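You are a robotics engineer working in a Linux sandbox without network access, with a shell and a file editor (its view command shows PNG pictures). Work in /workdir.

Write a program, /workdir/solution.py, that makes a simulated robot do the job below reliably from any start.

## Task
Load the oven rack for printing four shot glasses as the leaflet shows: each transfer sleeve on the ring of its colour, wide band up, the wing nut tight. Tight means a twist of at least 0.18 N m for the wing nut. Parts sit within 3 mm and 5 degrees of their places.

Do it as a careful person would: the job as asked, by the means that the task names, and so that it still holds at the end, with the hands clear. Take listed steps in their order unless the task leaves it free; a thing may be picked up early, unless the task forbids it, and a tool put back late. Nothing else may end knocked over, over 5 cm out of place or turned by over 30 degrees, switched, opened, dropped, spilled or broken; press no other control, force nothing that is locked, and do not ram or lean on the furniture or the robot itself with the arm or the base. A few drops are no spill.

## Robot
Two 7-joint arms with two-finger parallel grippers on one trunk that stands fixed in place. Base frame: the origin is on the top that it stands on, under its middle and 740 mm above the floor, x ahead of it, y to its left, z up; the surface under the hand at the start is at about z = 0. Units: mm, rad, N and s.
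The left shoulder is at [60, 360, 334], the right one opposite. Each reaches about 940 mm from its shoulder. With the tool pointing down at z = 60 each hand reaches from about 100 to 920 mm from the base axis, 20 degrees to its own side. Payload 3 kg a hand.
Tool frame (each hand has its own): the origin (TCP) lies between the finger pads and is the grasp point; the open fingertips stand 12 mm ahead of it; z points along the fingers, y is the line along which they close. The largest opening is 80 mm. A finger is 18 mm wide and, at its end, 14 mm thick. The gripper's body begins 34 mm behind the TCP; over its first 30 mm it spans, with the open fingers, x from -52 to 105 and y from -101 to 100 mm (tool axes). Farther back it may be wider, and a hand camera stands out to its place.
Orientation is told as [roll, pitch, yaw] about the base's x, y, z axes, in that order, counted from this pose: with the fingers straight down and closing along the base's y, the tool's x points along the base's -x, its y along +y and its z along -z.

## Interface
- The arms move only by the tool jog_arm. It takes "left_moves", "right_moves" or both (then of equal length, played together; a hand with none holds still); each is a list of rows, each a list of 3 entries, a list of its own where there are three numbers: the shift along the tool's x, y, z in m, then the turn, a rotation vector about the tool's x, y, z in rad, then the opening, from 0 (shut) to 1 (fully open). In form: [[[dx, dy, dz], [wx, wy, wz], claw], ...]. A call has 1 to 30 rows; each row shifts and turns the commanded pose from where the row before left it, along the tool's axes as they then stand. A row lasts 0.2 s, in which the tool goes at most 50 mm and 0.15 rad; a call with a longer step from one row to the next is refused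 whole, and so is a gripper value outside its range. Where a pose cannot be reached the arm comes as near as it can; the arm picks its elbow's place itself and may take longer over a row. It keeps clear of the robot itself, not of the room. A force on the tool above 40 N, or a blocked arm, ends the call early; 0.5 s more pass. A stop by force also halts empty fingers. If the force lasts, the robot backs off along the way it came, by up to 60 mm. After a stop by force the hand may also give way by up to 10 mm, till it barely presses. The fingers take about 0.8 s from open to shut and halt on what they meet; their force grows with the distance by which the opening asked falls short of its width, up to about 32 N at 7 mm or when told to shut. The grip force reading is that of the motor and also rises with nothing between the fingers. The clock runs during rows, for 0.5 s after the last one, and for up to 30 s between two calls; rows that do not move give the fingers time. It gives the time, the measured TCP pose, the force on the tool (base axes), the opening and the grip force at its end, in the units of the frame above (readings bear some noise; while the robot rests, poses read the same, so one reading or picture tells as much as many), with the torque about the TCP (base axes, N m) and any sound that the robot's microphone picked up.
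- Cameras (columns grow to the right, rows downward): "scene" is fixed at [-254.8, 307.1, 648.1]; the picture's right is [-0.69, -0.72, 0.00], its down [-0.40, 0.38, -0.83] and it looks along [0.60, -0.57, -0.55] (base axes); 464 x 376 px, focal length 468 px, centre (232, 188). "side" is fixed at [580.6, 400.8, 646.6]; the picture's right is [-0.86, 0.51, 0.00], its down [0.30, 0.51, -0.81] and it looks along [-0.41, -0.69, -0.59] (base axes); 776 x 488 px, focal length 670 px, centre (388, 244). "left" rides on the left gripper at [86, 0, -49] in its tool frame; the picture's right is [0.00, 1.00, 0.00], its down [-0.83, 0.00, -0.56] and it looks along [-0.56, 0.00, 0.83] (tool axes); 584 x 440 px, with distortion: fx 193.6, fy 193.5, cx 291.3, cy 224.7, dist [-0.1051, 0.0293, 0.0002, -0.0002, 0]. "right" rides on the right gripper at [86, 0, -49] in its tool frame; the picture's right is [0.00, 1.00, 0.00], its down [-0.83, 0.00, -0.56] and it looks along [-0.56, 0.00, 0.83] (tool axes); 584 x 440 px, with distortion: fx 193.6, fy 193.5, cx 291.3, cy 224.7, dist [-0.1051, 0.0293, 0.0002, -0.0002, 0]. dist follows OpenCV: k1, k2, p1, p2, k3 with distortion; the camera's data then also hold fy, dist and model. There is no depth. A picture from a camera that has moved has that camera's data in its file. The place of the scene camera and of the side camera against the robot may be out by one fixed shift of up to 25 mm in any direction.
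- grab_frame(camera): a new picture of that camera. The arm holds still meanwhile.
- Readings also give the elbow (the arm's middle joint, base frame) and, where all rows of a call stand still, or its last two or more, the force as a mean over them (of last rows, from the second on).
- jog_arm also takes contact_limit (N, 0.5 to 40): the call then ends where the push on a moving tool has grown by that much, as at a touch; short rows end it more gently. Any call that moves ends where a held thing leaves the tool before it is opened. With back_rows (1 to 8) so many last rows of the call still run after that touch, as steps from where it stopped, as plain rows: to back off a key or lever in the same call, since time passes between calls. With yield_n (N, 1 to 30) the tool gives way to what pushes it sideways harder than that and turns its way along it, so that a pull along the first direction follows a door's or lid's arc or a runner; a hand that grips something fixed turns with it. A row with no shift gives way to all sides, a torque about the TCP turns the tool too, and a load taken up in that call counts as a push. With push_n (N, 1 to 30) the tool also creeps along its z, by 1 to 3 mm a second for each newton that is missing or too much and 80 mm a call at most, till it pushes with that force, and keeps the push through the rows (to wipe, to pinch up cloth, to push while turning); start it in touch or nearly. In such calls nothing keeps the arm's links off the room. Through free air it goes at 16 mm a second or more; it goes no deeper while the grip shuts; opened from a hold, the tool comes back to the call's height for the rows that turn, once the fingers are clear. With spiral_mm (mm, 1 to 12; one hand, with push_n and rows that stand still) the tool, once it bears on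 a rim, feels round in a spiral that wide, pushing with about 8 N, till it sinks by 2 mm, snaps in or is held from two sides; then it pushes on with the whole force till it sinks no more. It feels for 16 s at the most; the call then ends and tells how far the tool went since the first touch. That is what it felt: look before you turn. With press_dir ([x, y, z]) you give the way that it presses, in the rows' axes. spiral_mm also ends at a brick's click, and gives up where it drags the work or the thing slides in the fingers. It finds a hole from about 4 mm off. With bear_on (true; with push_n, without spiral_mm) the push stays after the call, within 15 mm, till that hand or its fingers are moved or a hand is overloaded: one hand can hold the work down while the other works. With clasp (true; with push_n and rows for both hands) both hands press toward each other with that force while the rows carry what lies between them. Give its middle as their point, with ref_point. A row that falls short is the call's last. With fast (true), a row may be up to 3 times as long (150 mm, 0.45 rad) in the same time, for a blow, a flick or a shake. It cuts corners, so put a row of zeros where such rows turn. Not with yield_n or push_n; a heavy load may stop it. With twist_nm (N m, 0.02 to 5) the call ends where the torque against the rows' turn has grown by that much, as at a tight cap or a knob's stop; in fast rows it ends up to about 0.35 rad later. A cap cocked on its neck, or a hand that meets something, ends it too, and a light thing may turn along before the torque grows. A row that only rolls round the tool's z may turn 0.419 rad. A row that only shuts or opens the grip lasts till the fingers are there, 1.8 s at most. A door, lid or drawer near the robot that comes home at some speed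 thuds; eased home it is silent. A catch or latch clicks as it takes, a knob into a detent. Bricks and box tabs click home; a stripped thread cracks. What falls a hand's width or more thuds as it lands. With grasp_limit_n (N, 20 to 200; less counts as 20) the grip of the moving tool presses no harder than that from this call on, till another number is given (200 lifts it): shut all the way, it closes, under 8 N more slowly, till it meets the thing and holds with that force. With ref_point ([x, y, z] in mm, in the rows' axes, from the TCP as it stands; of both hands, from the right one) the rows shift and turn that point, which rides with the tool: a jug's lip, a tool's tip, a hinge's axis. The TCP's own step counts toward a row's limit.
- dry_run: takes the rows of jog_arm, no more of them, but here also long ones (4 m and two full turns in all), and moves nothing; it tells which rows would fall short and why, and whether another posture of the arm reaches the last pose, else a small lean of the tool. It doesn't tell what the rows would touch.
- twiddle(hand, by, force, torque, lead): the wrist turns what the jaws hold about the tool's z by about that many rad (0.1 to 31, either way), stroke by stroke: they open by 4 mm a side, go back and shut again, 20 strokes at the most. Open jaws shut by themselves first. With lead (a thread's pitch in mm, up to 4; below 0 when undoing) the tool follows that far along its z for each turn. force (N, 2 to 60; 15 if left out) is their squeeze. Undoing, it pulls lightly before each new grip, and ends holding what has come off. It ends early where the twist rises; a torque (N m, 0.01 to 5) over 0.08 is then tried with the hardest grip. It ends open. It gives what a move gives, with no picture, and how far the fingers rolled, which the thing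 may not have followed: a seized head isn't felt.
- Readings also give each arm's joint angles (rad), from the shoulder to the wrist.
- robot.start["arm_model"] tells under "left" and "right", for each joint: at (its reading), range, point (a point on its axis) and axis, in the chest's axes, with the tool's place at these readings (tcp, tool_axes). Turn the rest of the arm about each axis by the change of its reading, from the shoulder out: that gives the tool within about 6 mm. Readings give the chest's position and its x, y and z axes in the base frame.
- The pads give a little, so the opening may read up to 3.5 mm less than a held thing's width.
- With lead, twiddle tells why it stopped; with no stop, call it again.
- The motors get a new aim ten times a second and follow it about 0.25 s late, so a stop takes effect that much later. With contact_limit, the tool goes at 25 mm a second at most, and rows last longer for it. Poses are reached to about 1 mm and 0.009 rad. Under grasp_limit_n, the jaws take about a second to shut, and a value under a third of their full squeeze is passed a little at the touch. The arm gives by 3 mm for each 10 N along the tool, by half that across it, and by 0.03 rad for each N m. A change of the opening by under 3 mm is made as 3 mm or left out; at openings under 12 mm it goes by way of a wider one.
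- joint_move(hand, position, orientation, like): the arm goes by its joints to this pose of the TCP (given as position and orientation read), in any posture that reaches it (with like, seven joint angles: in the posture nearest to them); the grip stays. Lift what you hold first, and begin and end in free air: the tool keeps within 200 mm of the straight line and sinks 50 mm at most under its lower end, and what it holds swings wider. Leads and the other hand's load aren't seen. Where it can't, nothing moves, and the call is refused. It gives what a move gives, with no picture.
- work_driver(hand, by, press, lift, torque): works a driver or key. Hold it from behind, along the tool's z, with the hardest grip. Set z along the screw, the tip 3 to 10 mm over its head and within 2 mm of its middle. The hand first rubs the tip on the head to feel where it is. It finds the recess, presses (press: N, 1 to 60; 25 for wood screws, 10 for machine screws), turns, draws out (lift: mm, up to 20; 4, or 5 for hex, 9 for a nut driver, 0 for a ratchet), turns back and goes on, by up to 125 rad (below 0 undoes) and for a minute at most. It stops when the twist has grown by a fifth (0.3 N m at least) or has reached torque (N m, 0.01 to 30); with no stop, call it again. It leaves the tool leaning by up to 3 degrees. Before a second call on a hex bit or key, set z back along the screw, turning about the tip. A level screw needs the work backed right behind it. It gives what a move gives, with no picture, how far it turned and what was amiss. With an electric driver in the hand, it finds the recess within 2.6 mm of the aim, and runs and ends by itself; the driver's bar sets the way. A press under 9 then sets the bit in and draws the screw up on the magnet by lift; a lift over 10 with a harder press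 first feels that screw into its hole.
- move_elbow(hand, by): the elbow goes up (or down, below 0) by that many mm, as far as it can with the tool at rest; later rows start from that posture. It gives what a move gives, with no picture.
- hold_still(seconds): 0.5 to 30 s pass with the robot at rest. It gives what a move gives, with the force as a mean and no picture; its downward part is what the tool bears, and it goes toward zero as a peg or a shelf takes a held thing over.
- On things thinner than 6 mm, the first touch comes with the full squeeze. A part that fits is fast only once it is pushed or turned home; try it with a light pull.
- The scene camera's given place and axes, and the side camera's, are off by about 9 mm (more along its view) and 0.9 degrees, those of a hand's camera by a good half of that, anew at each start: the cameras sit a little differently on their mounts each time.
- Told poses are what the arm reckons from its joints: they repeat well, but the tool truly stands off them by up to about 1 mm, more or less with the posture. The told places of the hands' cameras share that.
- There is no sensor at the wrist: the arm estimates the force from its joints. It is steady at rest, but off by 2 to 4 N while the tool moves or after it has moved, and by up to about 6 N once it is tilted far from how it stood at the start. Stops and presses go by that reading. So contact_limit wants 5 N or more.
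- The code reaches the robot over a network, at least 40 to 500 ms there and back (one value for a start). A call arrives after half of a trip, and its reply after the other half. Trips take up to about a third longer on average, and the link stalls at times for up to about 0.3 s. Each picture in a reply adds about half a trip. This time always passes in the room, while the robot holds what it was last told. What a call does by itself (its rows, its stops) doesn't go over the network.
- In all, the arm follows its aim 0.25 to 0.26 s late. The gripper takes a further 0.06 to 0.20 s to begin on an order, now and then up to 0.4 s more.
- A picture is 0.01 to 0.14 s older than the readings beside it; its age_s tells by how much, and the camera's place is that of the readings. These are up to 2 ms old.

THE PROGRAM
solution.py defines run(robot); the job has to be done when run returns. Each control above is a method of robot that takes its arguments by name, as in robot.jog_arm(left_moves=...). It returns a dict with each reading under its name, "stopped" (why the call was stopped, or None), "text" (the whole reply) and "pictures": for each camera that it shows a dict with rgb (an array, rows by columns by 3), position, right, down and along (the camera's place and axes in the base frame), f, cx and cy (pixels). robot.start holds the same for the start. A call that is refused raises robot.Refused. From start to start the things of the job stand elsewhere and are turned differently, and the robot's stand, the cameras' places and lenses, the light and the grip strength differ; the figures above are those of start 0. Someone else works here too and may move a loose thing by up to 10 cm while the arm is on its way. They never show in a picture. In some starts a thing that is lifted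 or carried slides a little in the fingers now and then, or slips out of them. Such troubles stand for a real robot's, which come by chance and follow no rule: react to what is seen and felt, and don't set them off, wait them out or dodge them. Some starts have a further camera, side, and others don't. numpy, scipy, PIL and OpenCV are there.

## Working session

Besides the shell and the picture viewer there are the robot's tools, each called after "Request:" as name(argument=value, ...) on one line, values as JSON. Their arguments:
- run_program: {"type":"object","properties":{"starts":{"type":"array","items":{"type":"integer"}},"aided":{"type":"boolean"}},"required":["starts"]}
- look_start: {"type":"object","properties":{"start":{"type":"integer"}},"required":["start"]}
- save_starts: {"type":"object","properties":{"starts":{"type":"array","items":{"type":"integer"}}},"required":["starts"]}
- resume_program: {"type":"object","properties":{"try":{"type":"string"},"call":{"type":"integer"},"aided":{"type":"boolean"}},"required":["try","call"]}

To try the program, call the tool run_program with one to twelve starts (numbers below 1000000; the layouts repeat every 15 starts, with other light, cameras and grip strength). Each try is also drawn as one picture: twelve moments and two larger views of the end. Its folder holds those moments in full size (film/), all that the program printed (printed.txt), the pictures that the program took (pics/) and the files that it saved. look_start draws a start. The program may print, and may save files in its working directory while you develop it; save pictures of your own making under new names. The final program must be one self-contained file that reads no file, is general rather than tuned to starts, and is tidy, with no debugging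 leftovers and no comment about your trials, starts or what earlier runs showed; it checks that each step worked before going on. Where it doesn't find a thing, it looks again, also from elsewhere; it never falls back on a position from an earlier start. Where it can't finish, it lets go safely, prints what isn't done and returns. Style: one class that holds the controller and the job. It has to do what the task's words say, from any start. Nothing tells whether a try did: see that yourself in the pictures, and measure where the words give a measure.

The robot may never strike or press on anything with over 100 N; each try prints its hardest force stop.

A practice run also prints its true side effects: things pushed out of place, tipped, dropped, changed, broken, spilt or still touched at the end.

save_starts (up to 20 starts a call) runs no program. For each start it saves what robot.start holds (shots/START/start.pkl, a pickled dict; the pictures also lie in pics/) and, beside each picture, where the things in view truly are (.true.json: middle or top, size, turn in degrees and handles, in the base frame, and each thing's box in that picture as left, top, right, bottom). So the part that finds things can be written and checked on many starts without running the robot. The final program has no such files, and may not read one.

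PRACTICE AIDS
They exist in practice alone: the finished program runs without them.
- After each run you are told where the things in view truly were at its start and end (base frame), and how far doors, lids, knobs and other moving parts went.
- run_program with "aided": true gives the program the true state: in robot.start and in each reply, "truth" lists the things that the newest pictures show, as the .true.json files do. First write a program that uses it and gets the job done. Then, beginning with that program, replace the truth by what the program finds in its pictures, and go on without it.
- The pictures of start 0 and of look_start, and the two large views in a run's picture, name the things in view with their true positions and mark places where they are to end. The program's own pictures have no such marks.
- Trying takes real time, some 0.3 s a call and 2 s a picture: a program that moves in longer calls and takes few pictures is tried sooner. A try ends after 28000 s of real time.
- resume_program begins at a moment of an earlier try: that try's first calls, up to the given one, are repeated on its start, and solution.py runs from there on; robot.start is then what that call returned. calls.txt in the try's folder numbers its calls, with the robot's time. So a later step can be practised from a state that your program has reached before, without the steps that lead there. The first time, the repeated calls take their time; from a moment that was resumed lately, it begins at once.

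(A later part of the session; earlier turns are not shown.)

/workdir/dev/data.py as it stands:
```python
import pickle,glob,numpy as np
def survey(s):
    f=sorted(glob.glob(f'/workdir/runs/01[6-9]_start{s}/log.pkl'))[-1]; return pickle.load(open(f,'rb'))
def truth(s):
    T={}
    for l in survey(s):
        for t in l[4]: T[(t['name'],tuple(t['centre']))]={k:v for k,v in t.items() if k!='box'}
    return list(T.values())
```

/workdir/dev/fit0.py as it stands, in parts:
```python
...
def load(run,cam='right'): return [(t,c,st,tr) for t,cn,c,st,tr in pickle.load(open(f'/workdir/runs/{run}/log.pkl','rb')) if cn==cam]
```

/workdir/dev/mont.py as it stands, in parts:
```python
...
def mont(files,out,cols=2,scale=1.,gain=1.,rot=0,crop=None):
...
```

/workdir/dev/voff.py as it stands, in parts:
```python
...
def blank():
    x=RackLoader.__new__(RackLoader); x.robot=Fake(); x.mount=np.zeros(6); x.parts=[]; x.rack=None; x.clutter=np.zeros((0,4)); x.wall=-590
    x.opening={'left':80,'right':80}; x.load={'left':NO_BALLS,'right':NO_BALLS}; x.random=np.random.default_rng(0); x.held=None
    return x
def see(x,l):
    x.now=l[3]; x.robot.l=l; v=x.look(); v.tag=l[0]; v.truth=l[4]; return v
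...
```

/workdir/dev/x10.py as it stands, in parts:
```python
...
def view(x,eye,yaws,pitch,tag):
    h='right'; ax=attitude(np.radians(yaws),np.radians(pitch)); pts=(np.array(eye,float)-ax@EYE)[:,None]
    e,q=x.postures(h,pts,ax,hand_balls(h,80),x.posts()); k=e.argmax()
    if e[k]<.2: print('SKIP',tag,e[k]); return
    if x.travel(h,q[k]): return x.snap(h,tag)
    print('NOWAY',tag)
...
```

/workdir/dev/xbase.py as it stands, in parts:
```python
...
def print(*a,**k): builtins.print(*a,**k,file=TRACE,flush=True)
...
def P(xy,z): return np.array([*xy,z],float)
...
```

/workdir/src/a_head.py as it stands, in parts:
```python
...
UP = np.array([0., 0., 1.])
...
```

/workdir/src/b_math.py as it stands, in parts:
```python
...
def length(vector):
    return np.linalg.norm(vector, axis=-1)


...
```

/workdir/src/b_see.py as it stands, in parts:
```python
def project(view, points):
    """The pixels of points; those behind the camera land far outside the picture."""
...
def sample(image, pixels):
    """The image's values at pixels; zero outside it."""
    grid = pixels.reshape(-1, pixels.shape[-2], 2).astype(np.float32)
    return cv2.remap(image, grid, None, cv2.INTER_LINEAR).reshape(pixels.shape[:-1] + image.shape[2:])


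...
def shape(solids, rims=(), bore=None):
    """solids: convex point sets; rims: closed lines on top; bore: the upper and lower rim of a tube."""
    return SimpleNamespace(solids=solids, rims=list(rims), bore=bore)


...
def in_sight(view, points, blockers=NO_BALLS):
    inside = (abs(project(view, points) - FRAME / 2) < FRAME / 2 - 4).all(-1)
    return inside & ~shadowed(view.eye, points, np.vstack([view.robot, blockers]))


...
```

View /workdir/tmp/m.png

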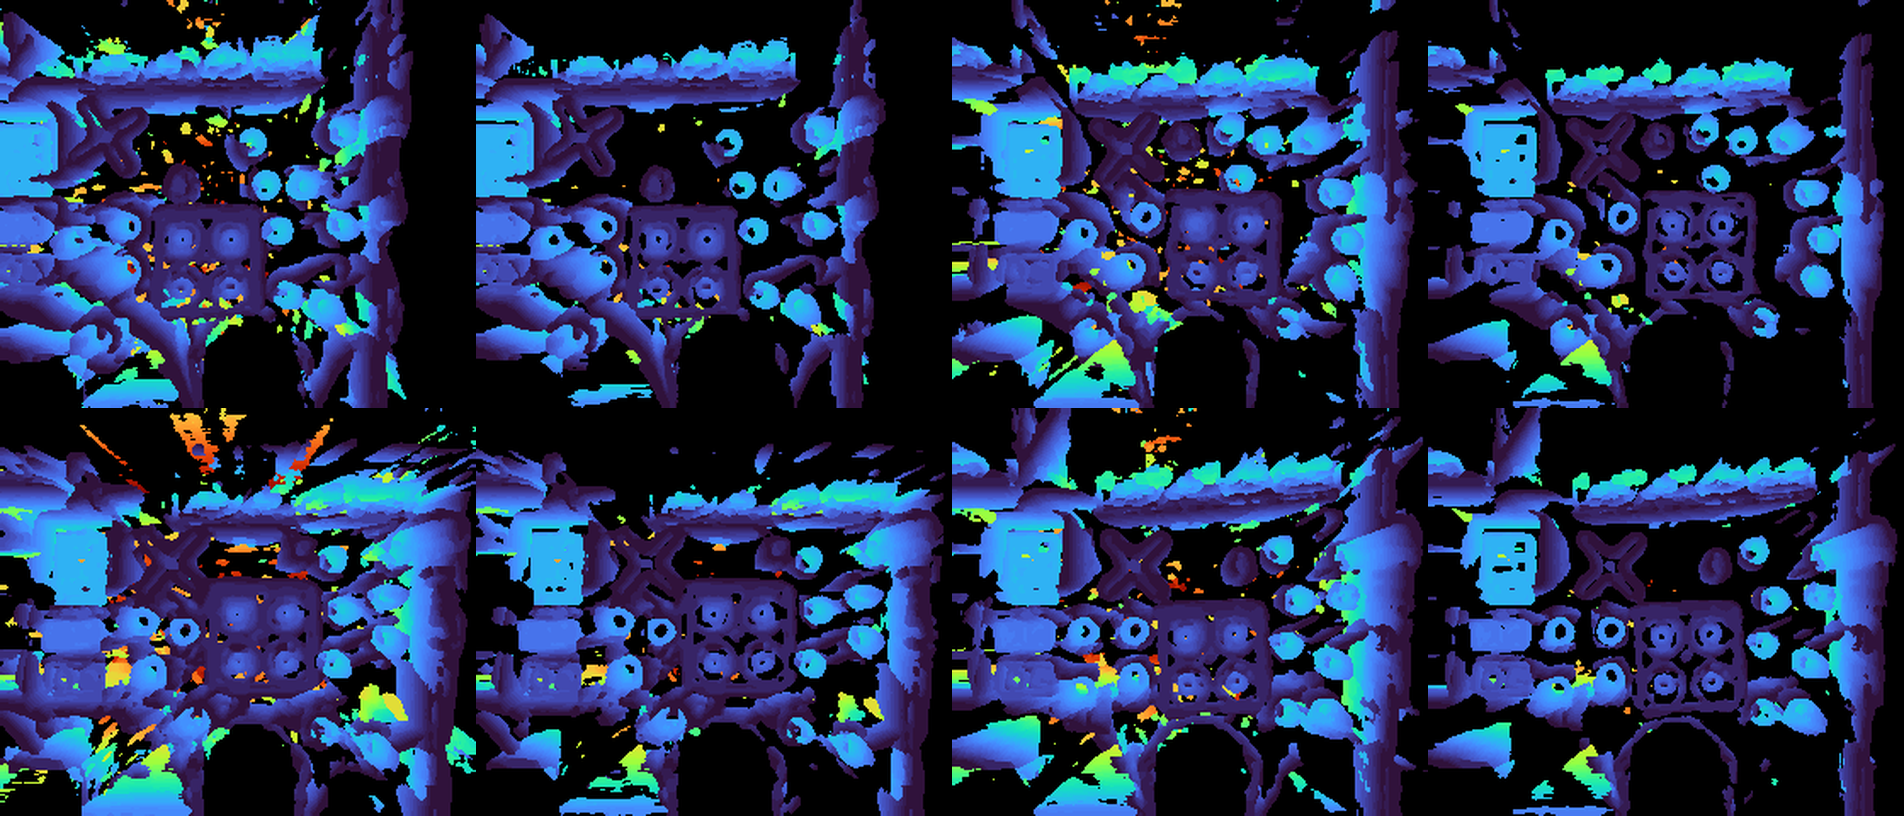

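```bash
cd /workdir; cat >> src/b_see.py <<'E'


def stereo(view, others):
    """The points of one picture whose depth the other pictures agree on."""
    across, down = np.mgrid[-1.6:1.6:.0065, -1.1:1.1:.0065]
    rays = np.stack([across, down, np.ones_like(down)], -1)
    lens = np.linalg.inv([[0, .0065, -1.6], [.0065, 0, -1.1], [0, 0, 1]])

    def detail(source):
        points = source.eye + 150 * rays @ source.axes.T
        shade = sample(np.log(source.rgb.mean(2) + 20), project(source, points))
        seen = cv2.resize(in_sight(source, points[::4, ::4]).astype(np.float32), shade.shape[::-1])
        shade -= cv2.GaussianBlur(shade, (0, 0), 2)
        power = cv2.blur(shade * shade, (7, 7)) + (.25 * source.floor) ** 2
        return np.dstack([shade / np.sqrt(power), cv2.erode(seen, np.ones((7, 7)))]).astype(np.float32)

    own, layers = detail(view), [detail(other) for other in others]
    depths, scores = 1 / np.arange(1 / 800, 1 / 130, 3.5e-5), []
    for depth in depths:
        total = 0
        for other, layer in zip(others, layers):
            onto = other.axes.T @ (view.axes + np.outer(view.eye - other.eye, UP) / depth)
            layer = cv2.warpPerspective(layer, lens @ onto @ np.linalg.inv(lens), own.shape[1::-1],
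                                        flags=cv2.INTER_LINEAR | cv2.WARP_INVERSE_MAP)
            total = total + np.dstack([layer[..., 0] * own[..., 0] * layer[..., 1], layer[..., 1]])
        scores.append(cv2.blur(total[..., 0] / np.maximum(total[..., 1], 2), (7, 7))[::2, ::2])
    scores = np.array(scores)
    best = scores.argmax(0)
    rival = np.where(abs(np.arange(len(depths))[:, None, None] - best) > 3, scores, 0).max(0)
    sure = (scores.max(0) > np.maximum(.5, rival + .18)) & (own[::2, ::2, 1] > .99)
    return view.eye + (rays[::2, ::2][sure] * depths[best[sure], None]) @ view.axes.T
E
cd dev; cat > v8.py <<'E'
from voff import *
cal=pickle.load(open('/workdir/tmp/cal.pkl','rb'))
def hmap(P):
    im=np.zeros((300,300,3),np.uint8); P=P[np.argsort(P[:,2])]; i=((800-P[:,0])/3).astype(int); j=((140-P[:,1])/3).astype(int); ok=(i>=0)&(i<300)&(j>=0)&(j<300)&(P[:,2]>-15)
    im[i[ok],j[ok]]=cv2.applyColorMap((P[ok,2].clip(0,320)/320*255).astype('uint8')[None],cv2.COLORMAP_TURBO)[0,:,::-1]; return im
if __name__=='__main__':
  ims=[]
  for s in map(int,sys.argv[1:]):
    x=blank(); x.mount,x.rack=cal[s]; L=data.survey(s); V=[see(x,l) for l in L if abs(l[3]['right_orientation'][2])<1.3][:10]
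    t0=time.time(); P=[]
    for k in (0,4,2,6,7):
        v=V[k]; P.append(stereo(v,sorted([o for o in V if o is not v],key=lambda o:length(o.eye-v.eye))[:4]))
    print(time.time()-t0,[len(p) for p in P]); ims.append(hmap(np.vstack(P)))
  mont(ims,'/workdir/tmp/m.png',2,2.5)
E
python v8.py 0 3 11 14
```

```text
7.389604330062866 [5824, 6959, 6388, 6680, 5521]
7.1500890254974365 [6508, 6966, 5999, 5972, 5706]
7.047361373901367 [6265, 6575, 5695, 5677, 6259]
6.815751075744629 [6809, 7131, 6275, 5805, 6079]
```

View /workdir/tmp/m.png

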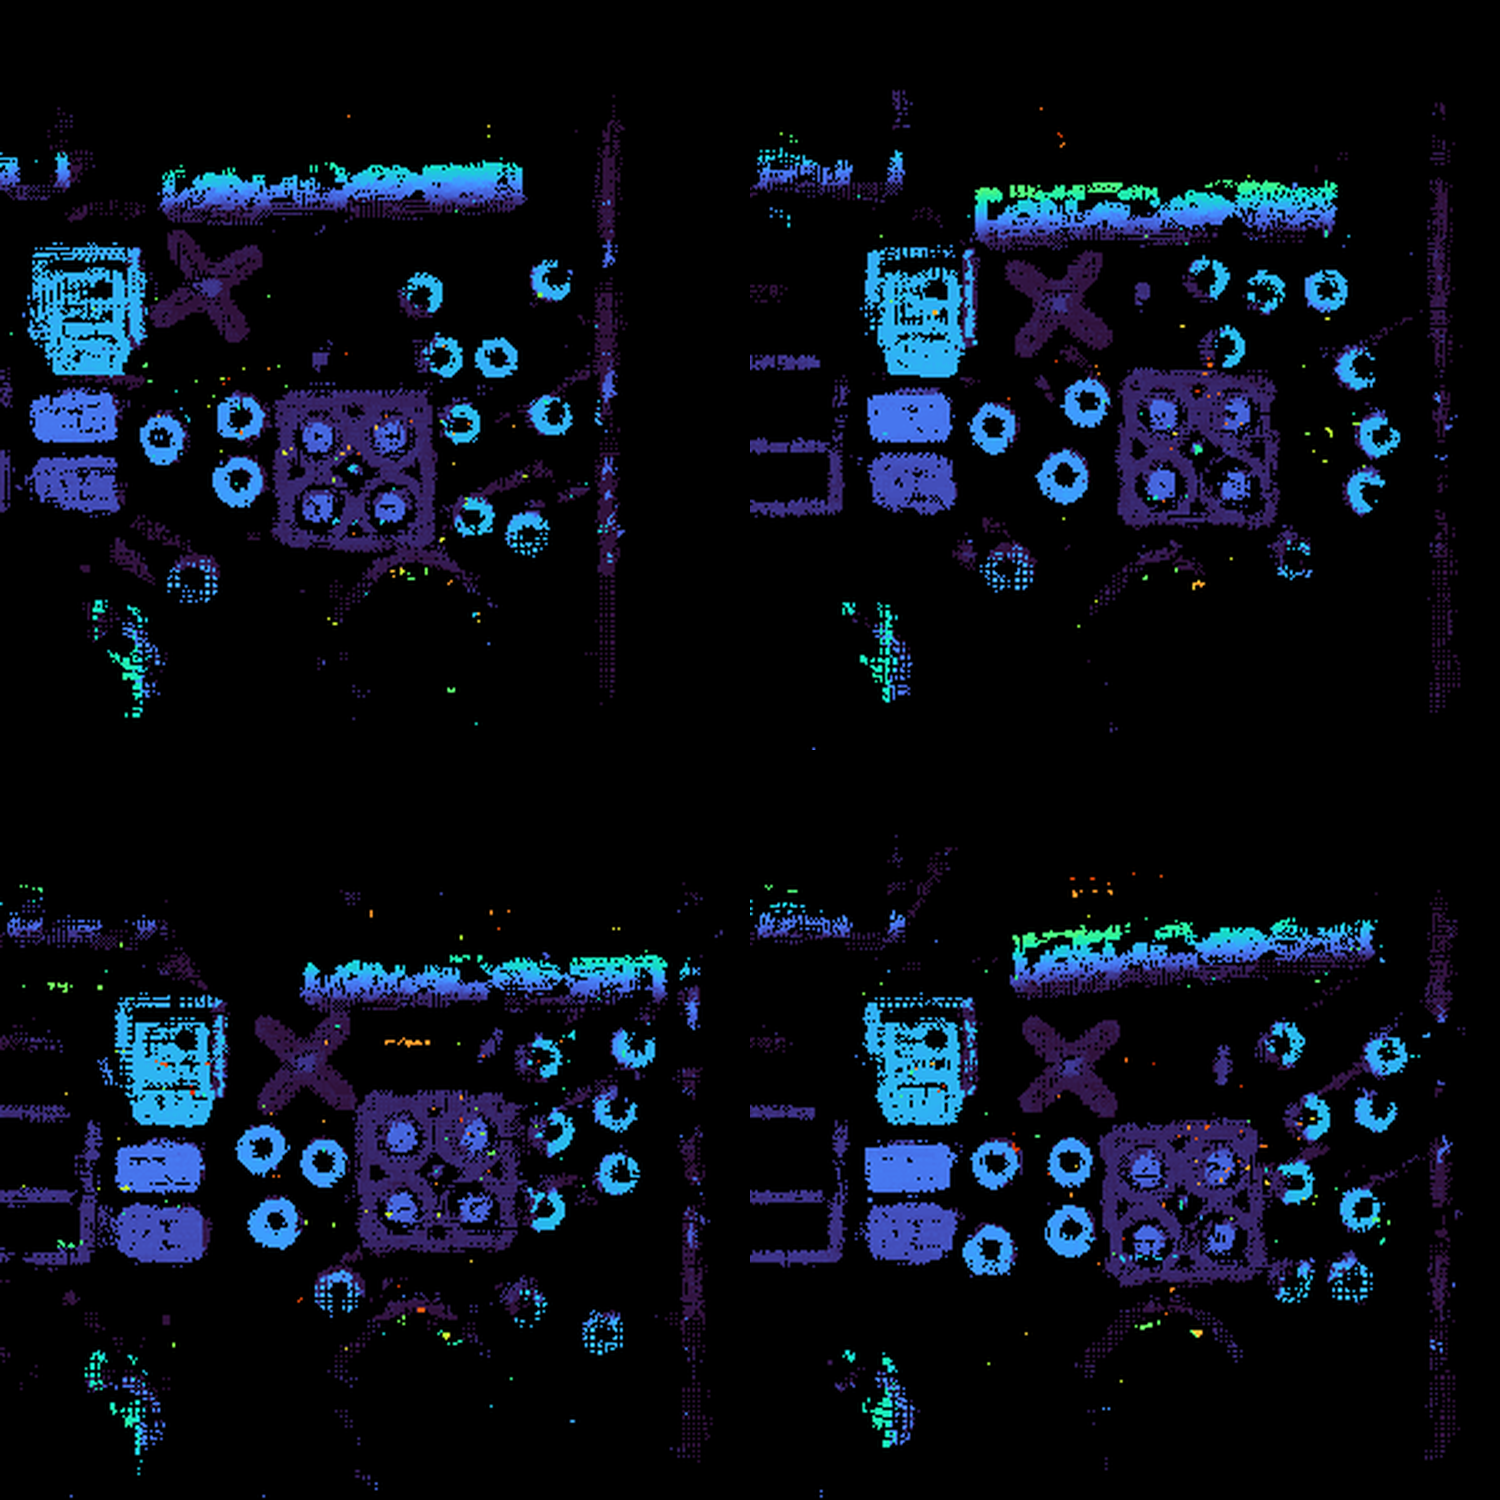

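```bash
cd /workdir/dev; cat x8.py; echo ------; cat x9.py; echo -----; grep -v pic ../runs/015_start0/trace.txt | cut -c1-200 | tail -32
```

```text
def job(x):
    h='right'; x.opening[h]=0; x.tag='tw'; Z=np.zeros(3)
    for k in range(16):
        ok=x.jog(h,[([0,0,.1],[0,0,np.pi/8])]*8,twist_nm=.3)
        if not ok: print(x.now['stopped'])
        if k%2==1 or not ok:
            for t in x.snap(h)['truth']:
                if any(n in t['name'] for n in('nut','cross','rack')): print('      ',t['name'],t['centre'],t['yaw'])
        if not ok: break
        x.grip(h,56); x.jog(h,[(Z,[0,0,-np.pi/8])]*8); x.grip(h,0)
------
def job(x):
    h='right'; x.opening[h]=0; x.tag='tw'; Z=np.zeros(3)
    R=x.robot.r
    for k in range(14):
        T=[R.hold_still(seconds=.5) for _ in range(4)]
        print('   Tz',[t[h+'_wrist_torque'][2] for t in T],[k for k in T[0] if 'mean' in k and h in k],[l for l in T[0]['text'].split('\n') if 'sound' in l or 'heard' in l])
        x.jog(h,[(Z,[0,0,.035]),(Z,Z),(Z,Z)])
        if k%2==1:
            for t in x.snap(h)['truth']:
                if any(n in t['name'] for n in('nut','cross','rack')): print('      ',t['name'],t['centre'],t['yaw'])
-----grep: ../runs/015_start0/trace.txt: No such file or directory
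```

```bash
cd /workdir/dev; ls ../runs/015_start0 ../runs/014_start0; grep -v pic ../runs/014_start0/printed.txt | cut -c1-190 | tail -22; grep  Tz ../runs/015_start0/printed.txt | cut -c1-120; cat x7.py | head -40; grep -n -B2 -A14 "def shift\|grasp_limit_n=20" x*.py | head -50
```

```text
../runs/014_start0:
calls.txt
film
film.png
log.pkl
pics
printed.txt
solution.py

../runs/015_start0:
calls.txt
film
film.png
log.pkl
pics
printed.txt
solution.py
t: 375.2
left_position: [301.3, 360.2, 563.1]
left_orientation: [-0.004, 0.459, -0.003]
left_force: [-1.4, -0.4, 1.3]
left_mean force: [-1.38, -0.4, 1.23]
left_wrist_torque: [0.04, -0.11, 0.01]
left_width: 79.9
left_finger_force: 0.0
left_joint angles: [0.002, -0.6, -0.003, 2.0, 0.002, 2.199, -0.002]
left_elbow: [-50.0, 359.9, 640.9]
right_position: [261.0, -301.6, 117.3]
right_orientation: [-0.009, -0.007, 2.417]
right_force: [2.3, 2.7, 2.1]
right_mean force: [2.6, 3.04, 0.86]
right_wrist_torque: [0.06, -0.15, 0.58]
right_width: 17.1
right_finger_force: 31.6
right_joint angles: [1.796, -0.18, -1.367, 2.808, 2.705, -0.4, 1.562]
right_elbow: [147.9, -381.1, 648.1]
right joints allow a turn about the tool's z of: [0.698, -5.76]
chest position: [-0.1, -0.0, 334.0]
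chest axes: [[1.0, 0.0, 0.0], [0.0, 1.0, 0.0], [0.0, 0.0, 1.0]]
   Tz [0.48, 0.4, 0.29, 0.28] ['right_mean force'] []
   Tz [0.57, 0.53, 0.39, 0.3] ['right_mean force'] []
   Tz [0.54, 0.34, 0.32, 0.52] ['right_mean force'] []
   Tz [0.44, 0.6, 0.52, 0.36] ['right_mean force'] []
   Tz [0.63, 0.42, 0.3, 0.49] ['right_mean force'] []
   Tz [0.69, 0.42, 0.62, 0.41] ['right_mean force'] []
   Tz [0.76, 0.46, 0.7, 0.42] ['right_mean force'] []
   Tz [0.5, 0.52, 0.62, 0.66] ['right_mean force'] []
   Tz [0.85, 0.58, 0.61, 0.74] ['right_mean force'] []
   Tz [0.83, 0.53, 0.57, 0.73] ['right_mean force'] []
   Tz [0.62, 0.89, 0.57, 0.83] ['right_mean force'] []
   Tz [0.84, 0.6, 0.8, 0.48] ['right_mean force'] []
   Tz [0.87, 0.59, 0.63, 0.79] ['right_mean force'] []
   Tz [0.85, 0.63, 0.59, 0.69] ['right_mean force'] []
def job(x):
    h='right'; x.opening[h]=0; x.tag='tw'
    for k in range(3):
        x.now=x.robot.twiddle(hand=h,by=6.28,force=15,torque=.25,lead=1.25); print(x.now['text'][:600]); x.tru(h,'nut','cross','rack')
x3.py-20-    o=[scan(x,h,x.c,[190,140,100],p,30,None) for p in np.radians([25,30,35,40])]; print([(round(a[0],2),a[3]) for a in o])
x3.py-21-    e,ax,q,_=max(o,key=lambda a:a[0]); T=lambda xy,z: tcp_of(P(xy,z),ax)
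x3.py:22:    x.grip(h,30); x.travel(h,q); x.snap(h); x.line(h,T(x.c,140),ax); x.line(h,T(x.c,100),ax,10); x.grip(h,0,grasp_limit_n=20); x.grip(h,0,grasp_limit_n=200); x.snap(h)
x3.py-23-    x.line(h,T(x.c,106),ax,3); x.c=x.c+[25,-12]; x.line(h,T(x.c,106),ax,4); x.snap(h); x.line(h,T(x.c,96),ax,2); x.grip(h,30); x.line(h,T(x.c,150),ax)
x3.py-24-    rk=[t for t in x.snap(h)['truth'] if 'rack' in t['name']][0]; print(x.c,rk); x.c=np.array(rk['centre'][:2]); x.a=np.radians(rk['yaw']+90)
x3.py-25-    carry(x,h,x.find('shot glass',[371,-392]),'pink',80,19,54,0,38,8)
x3.py-26-    carry(x,h,x.find('shot glass',[446,-367]),'orange',80,19,54,0,38,8)
x3.py-27-    carry(x,h,x.find('shot glass',[292,-414]),'blue',80,19,54,0,38,8)
x3.py-28-    carry(x,h,x.find('shot glass',[179,-428]),'green',80,19,54,0,38,8,pitches=(35,40,45,50,55,60))
x3.py-29-    carry(x,h,x.find('flower'),'pink',74,21,56,39.5,88,8,g=8)
x3.py-30-    carry(x,h,x.find('wrap',[299,-148]),'pink',64,26,18,0,88,46,g=6,side=24,low=46)
```

```bash
cd /workdir; df -h . | tail -1; ls runs/016_start0/pics | head -4; head -c 600 runs/016_start0/pics/$(ls runs/016_start0/pics | grep json | sed -n 6p); echo; head -5 runs/016_start0/calls.txt | cut -c1-200; du -sh runs; python - <<'E'
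import sys; sys.path.insert(0,'/workdir/dev')
import data
for t in data.truth(0): print(t)
E
```

```text
/dev/vda        252G  2.1G   80G   3% /
000_left.json
000_left.png
000_right.json
000_right.png
{"position": [290.0, -450.9, 421.0], "right": [-0.0003, 1.0, -0.0001], "down": [1.0, 0.0003, 0.0004], "along": [0.0004, -0.0001, -1.0], "f": 193.6, "cx": 291.3, "cy": 224.7, "fy": 193.5, "dist": [-0.1051, 0.0293, 0.0002, -0.0002, 0], "model": "radial", "age_s": 0.096}
1 1.4 s jog_arm
2 2.2 s jog_arm
3 4.4 s joint_move
4 6.2 s joint_move
5 6.3 s grab_frame
585M	runs
{'name': 'oven rack', 'centre': [234.0, -286.0, 59.0], 'size': [170.0, 170.0, 118.0], 'yaw': -90.0, 'tilt': 0, 'foot_top_z': [0.0, 118.0]}
{'name': 'white shot glass', 'centre': [179.0, -428.0, 40.0], 'size': [38.0, 38.0, 80.0], 'yaw': -70.0, 'tilt': 0, 'foot_top_z': [0.0, 80.0]}
{'name': 'sunrise transfer sleeve', 'centre': [370.0, -455.0, 37.0], 'size': [42.0, 42.0, 74.0], 'yaw': -89.0, 'tilt': 0, 'foot_top_z': [0.0, 74.0]}
{'name': 'silicone wrap', 'centre': [223.0, -147.0, 32.0], 'size': [52.0, 51.0, 64.0], 'yaw': -76.0, 'tilt': 0, 'foot_top_z': [0.0, 64.0]}
{'name': 'white shot glass', 'centre': [292.0, -414.0, 40.0], 'size': [38.0, 38.0, 80.0], 'yaw': -76.0, 'tilt': 0, 'foot_top_z': [0.0, 80.0]}
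{'name': 'flower transfer sleeve', 'centre': [160.0, -494.0, 37.0], 'size': [42.0, 42.0, 74.0], 'yaw': -84.0, 'tilt': 0, 'foot_top_z': [0.0, 74.0]}
{'name': 'silicone wrap', 'centre': [106.0, -93.0, 32.0], 'size': [52.0, 51.0, 64.0], 'yaw': -85.0, 'tilt': 0, 'foot_top_z': [0.0, 64.0]}
{'name': 'white shot glass', 'centre': [446.0, -367.0, 40.0], 'size': [38.0, 38.0, 80.0], 'yaw': -96.0, 'tilt': 0, 'foot_top_z': [0.0, 80.0]}
{'name': 'mountain transfer sleeve', 'centre': [464.0, -524.0, 37.0], 'size': [42.0, 42.0, 74.0], 'yaw': -86.0, 'tilt': 0, 'foot_top_z': [0.0, 74.0]}
{'name': 'silicone wrap', 'centre': [299.0, -148.0, 32.0], 'size': [52.0, 51.0, 64.0], 'yaw': -80.0, 'tilt': 0, 'foot_top_z': [0.0, 64.0]}
{'name': 'white shot glass', 'centre': [371.0, -392.0, 40.0], 'size': [38.0, 38.0, 80.0], 'yaw': -81.0, 'tilt': 0, 'foot_top_z': [0.0, 80.0]}
{'name': 'wave transfer sleeve', 'centre': [302.0, -522.0, 37.0], 'size': [42.0, 42.0, 74.0], 'yaw': -15.0, 'tilt': 0, 'foot_top_z': [0.0, 74.0]}
{'name': 'silicone wrap', 'centre': [275.0, -54.0, 32.0], 'size': [52.0, 51.0, 64.0], 'yaw': -96.0, 'tilt': 0, 'foot_top_z': [0.0, 64.0]}
{'name': 'hold-down cross', 'centre': [456.0, -108.0, 8.0], 'size': [109.0, 109.0, 16.0], 'yaw': -102.0, 'tilt': 0, 'foot_top_z': [0.0, 16.0]}
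{'name': 'wing nut', 'centre': [369.0, -242.0, 11.0], 'size': [42.0, 18.0, 22.0], 'yaw': -18.0, 'tilt': 0, 'foot_top_z': [0.0, 22.0]}
{'name': 'leaflet', 'centre': [635.0, -269.0, 139.0], 'size': [420.0, 170.0, 277.0], 'yaw': -88.0, 'tilt': 0, 'foot_top_z': [0.0, 277.0]}
{'name': 'shipping label', 'centre': [412.0, 35.0, 75.0], 'size': [76.0, 114.0, 0.0], 'yaw': -90.0, 'tilt': 0, 'foot_top_z': [75.0, 76.0]}
```

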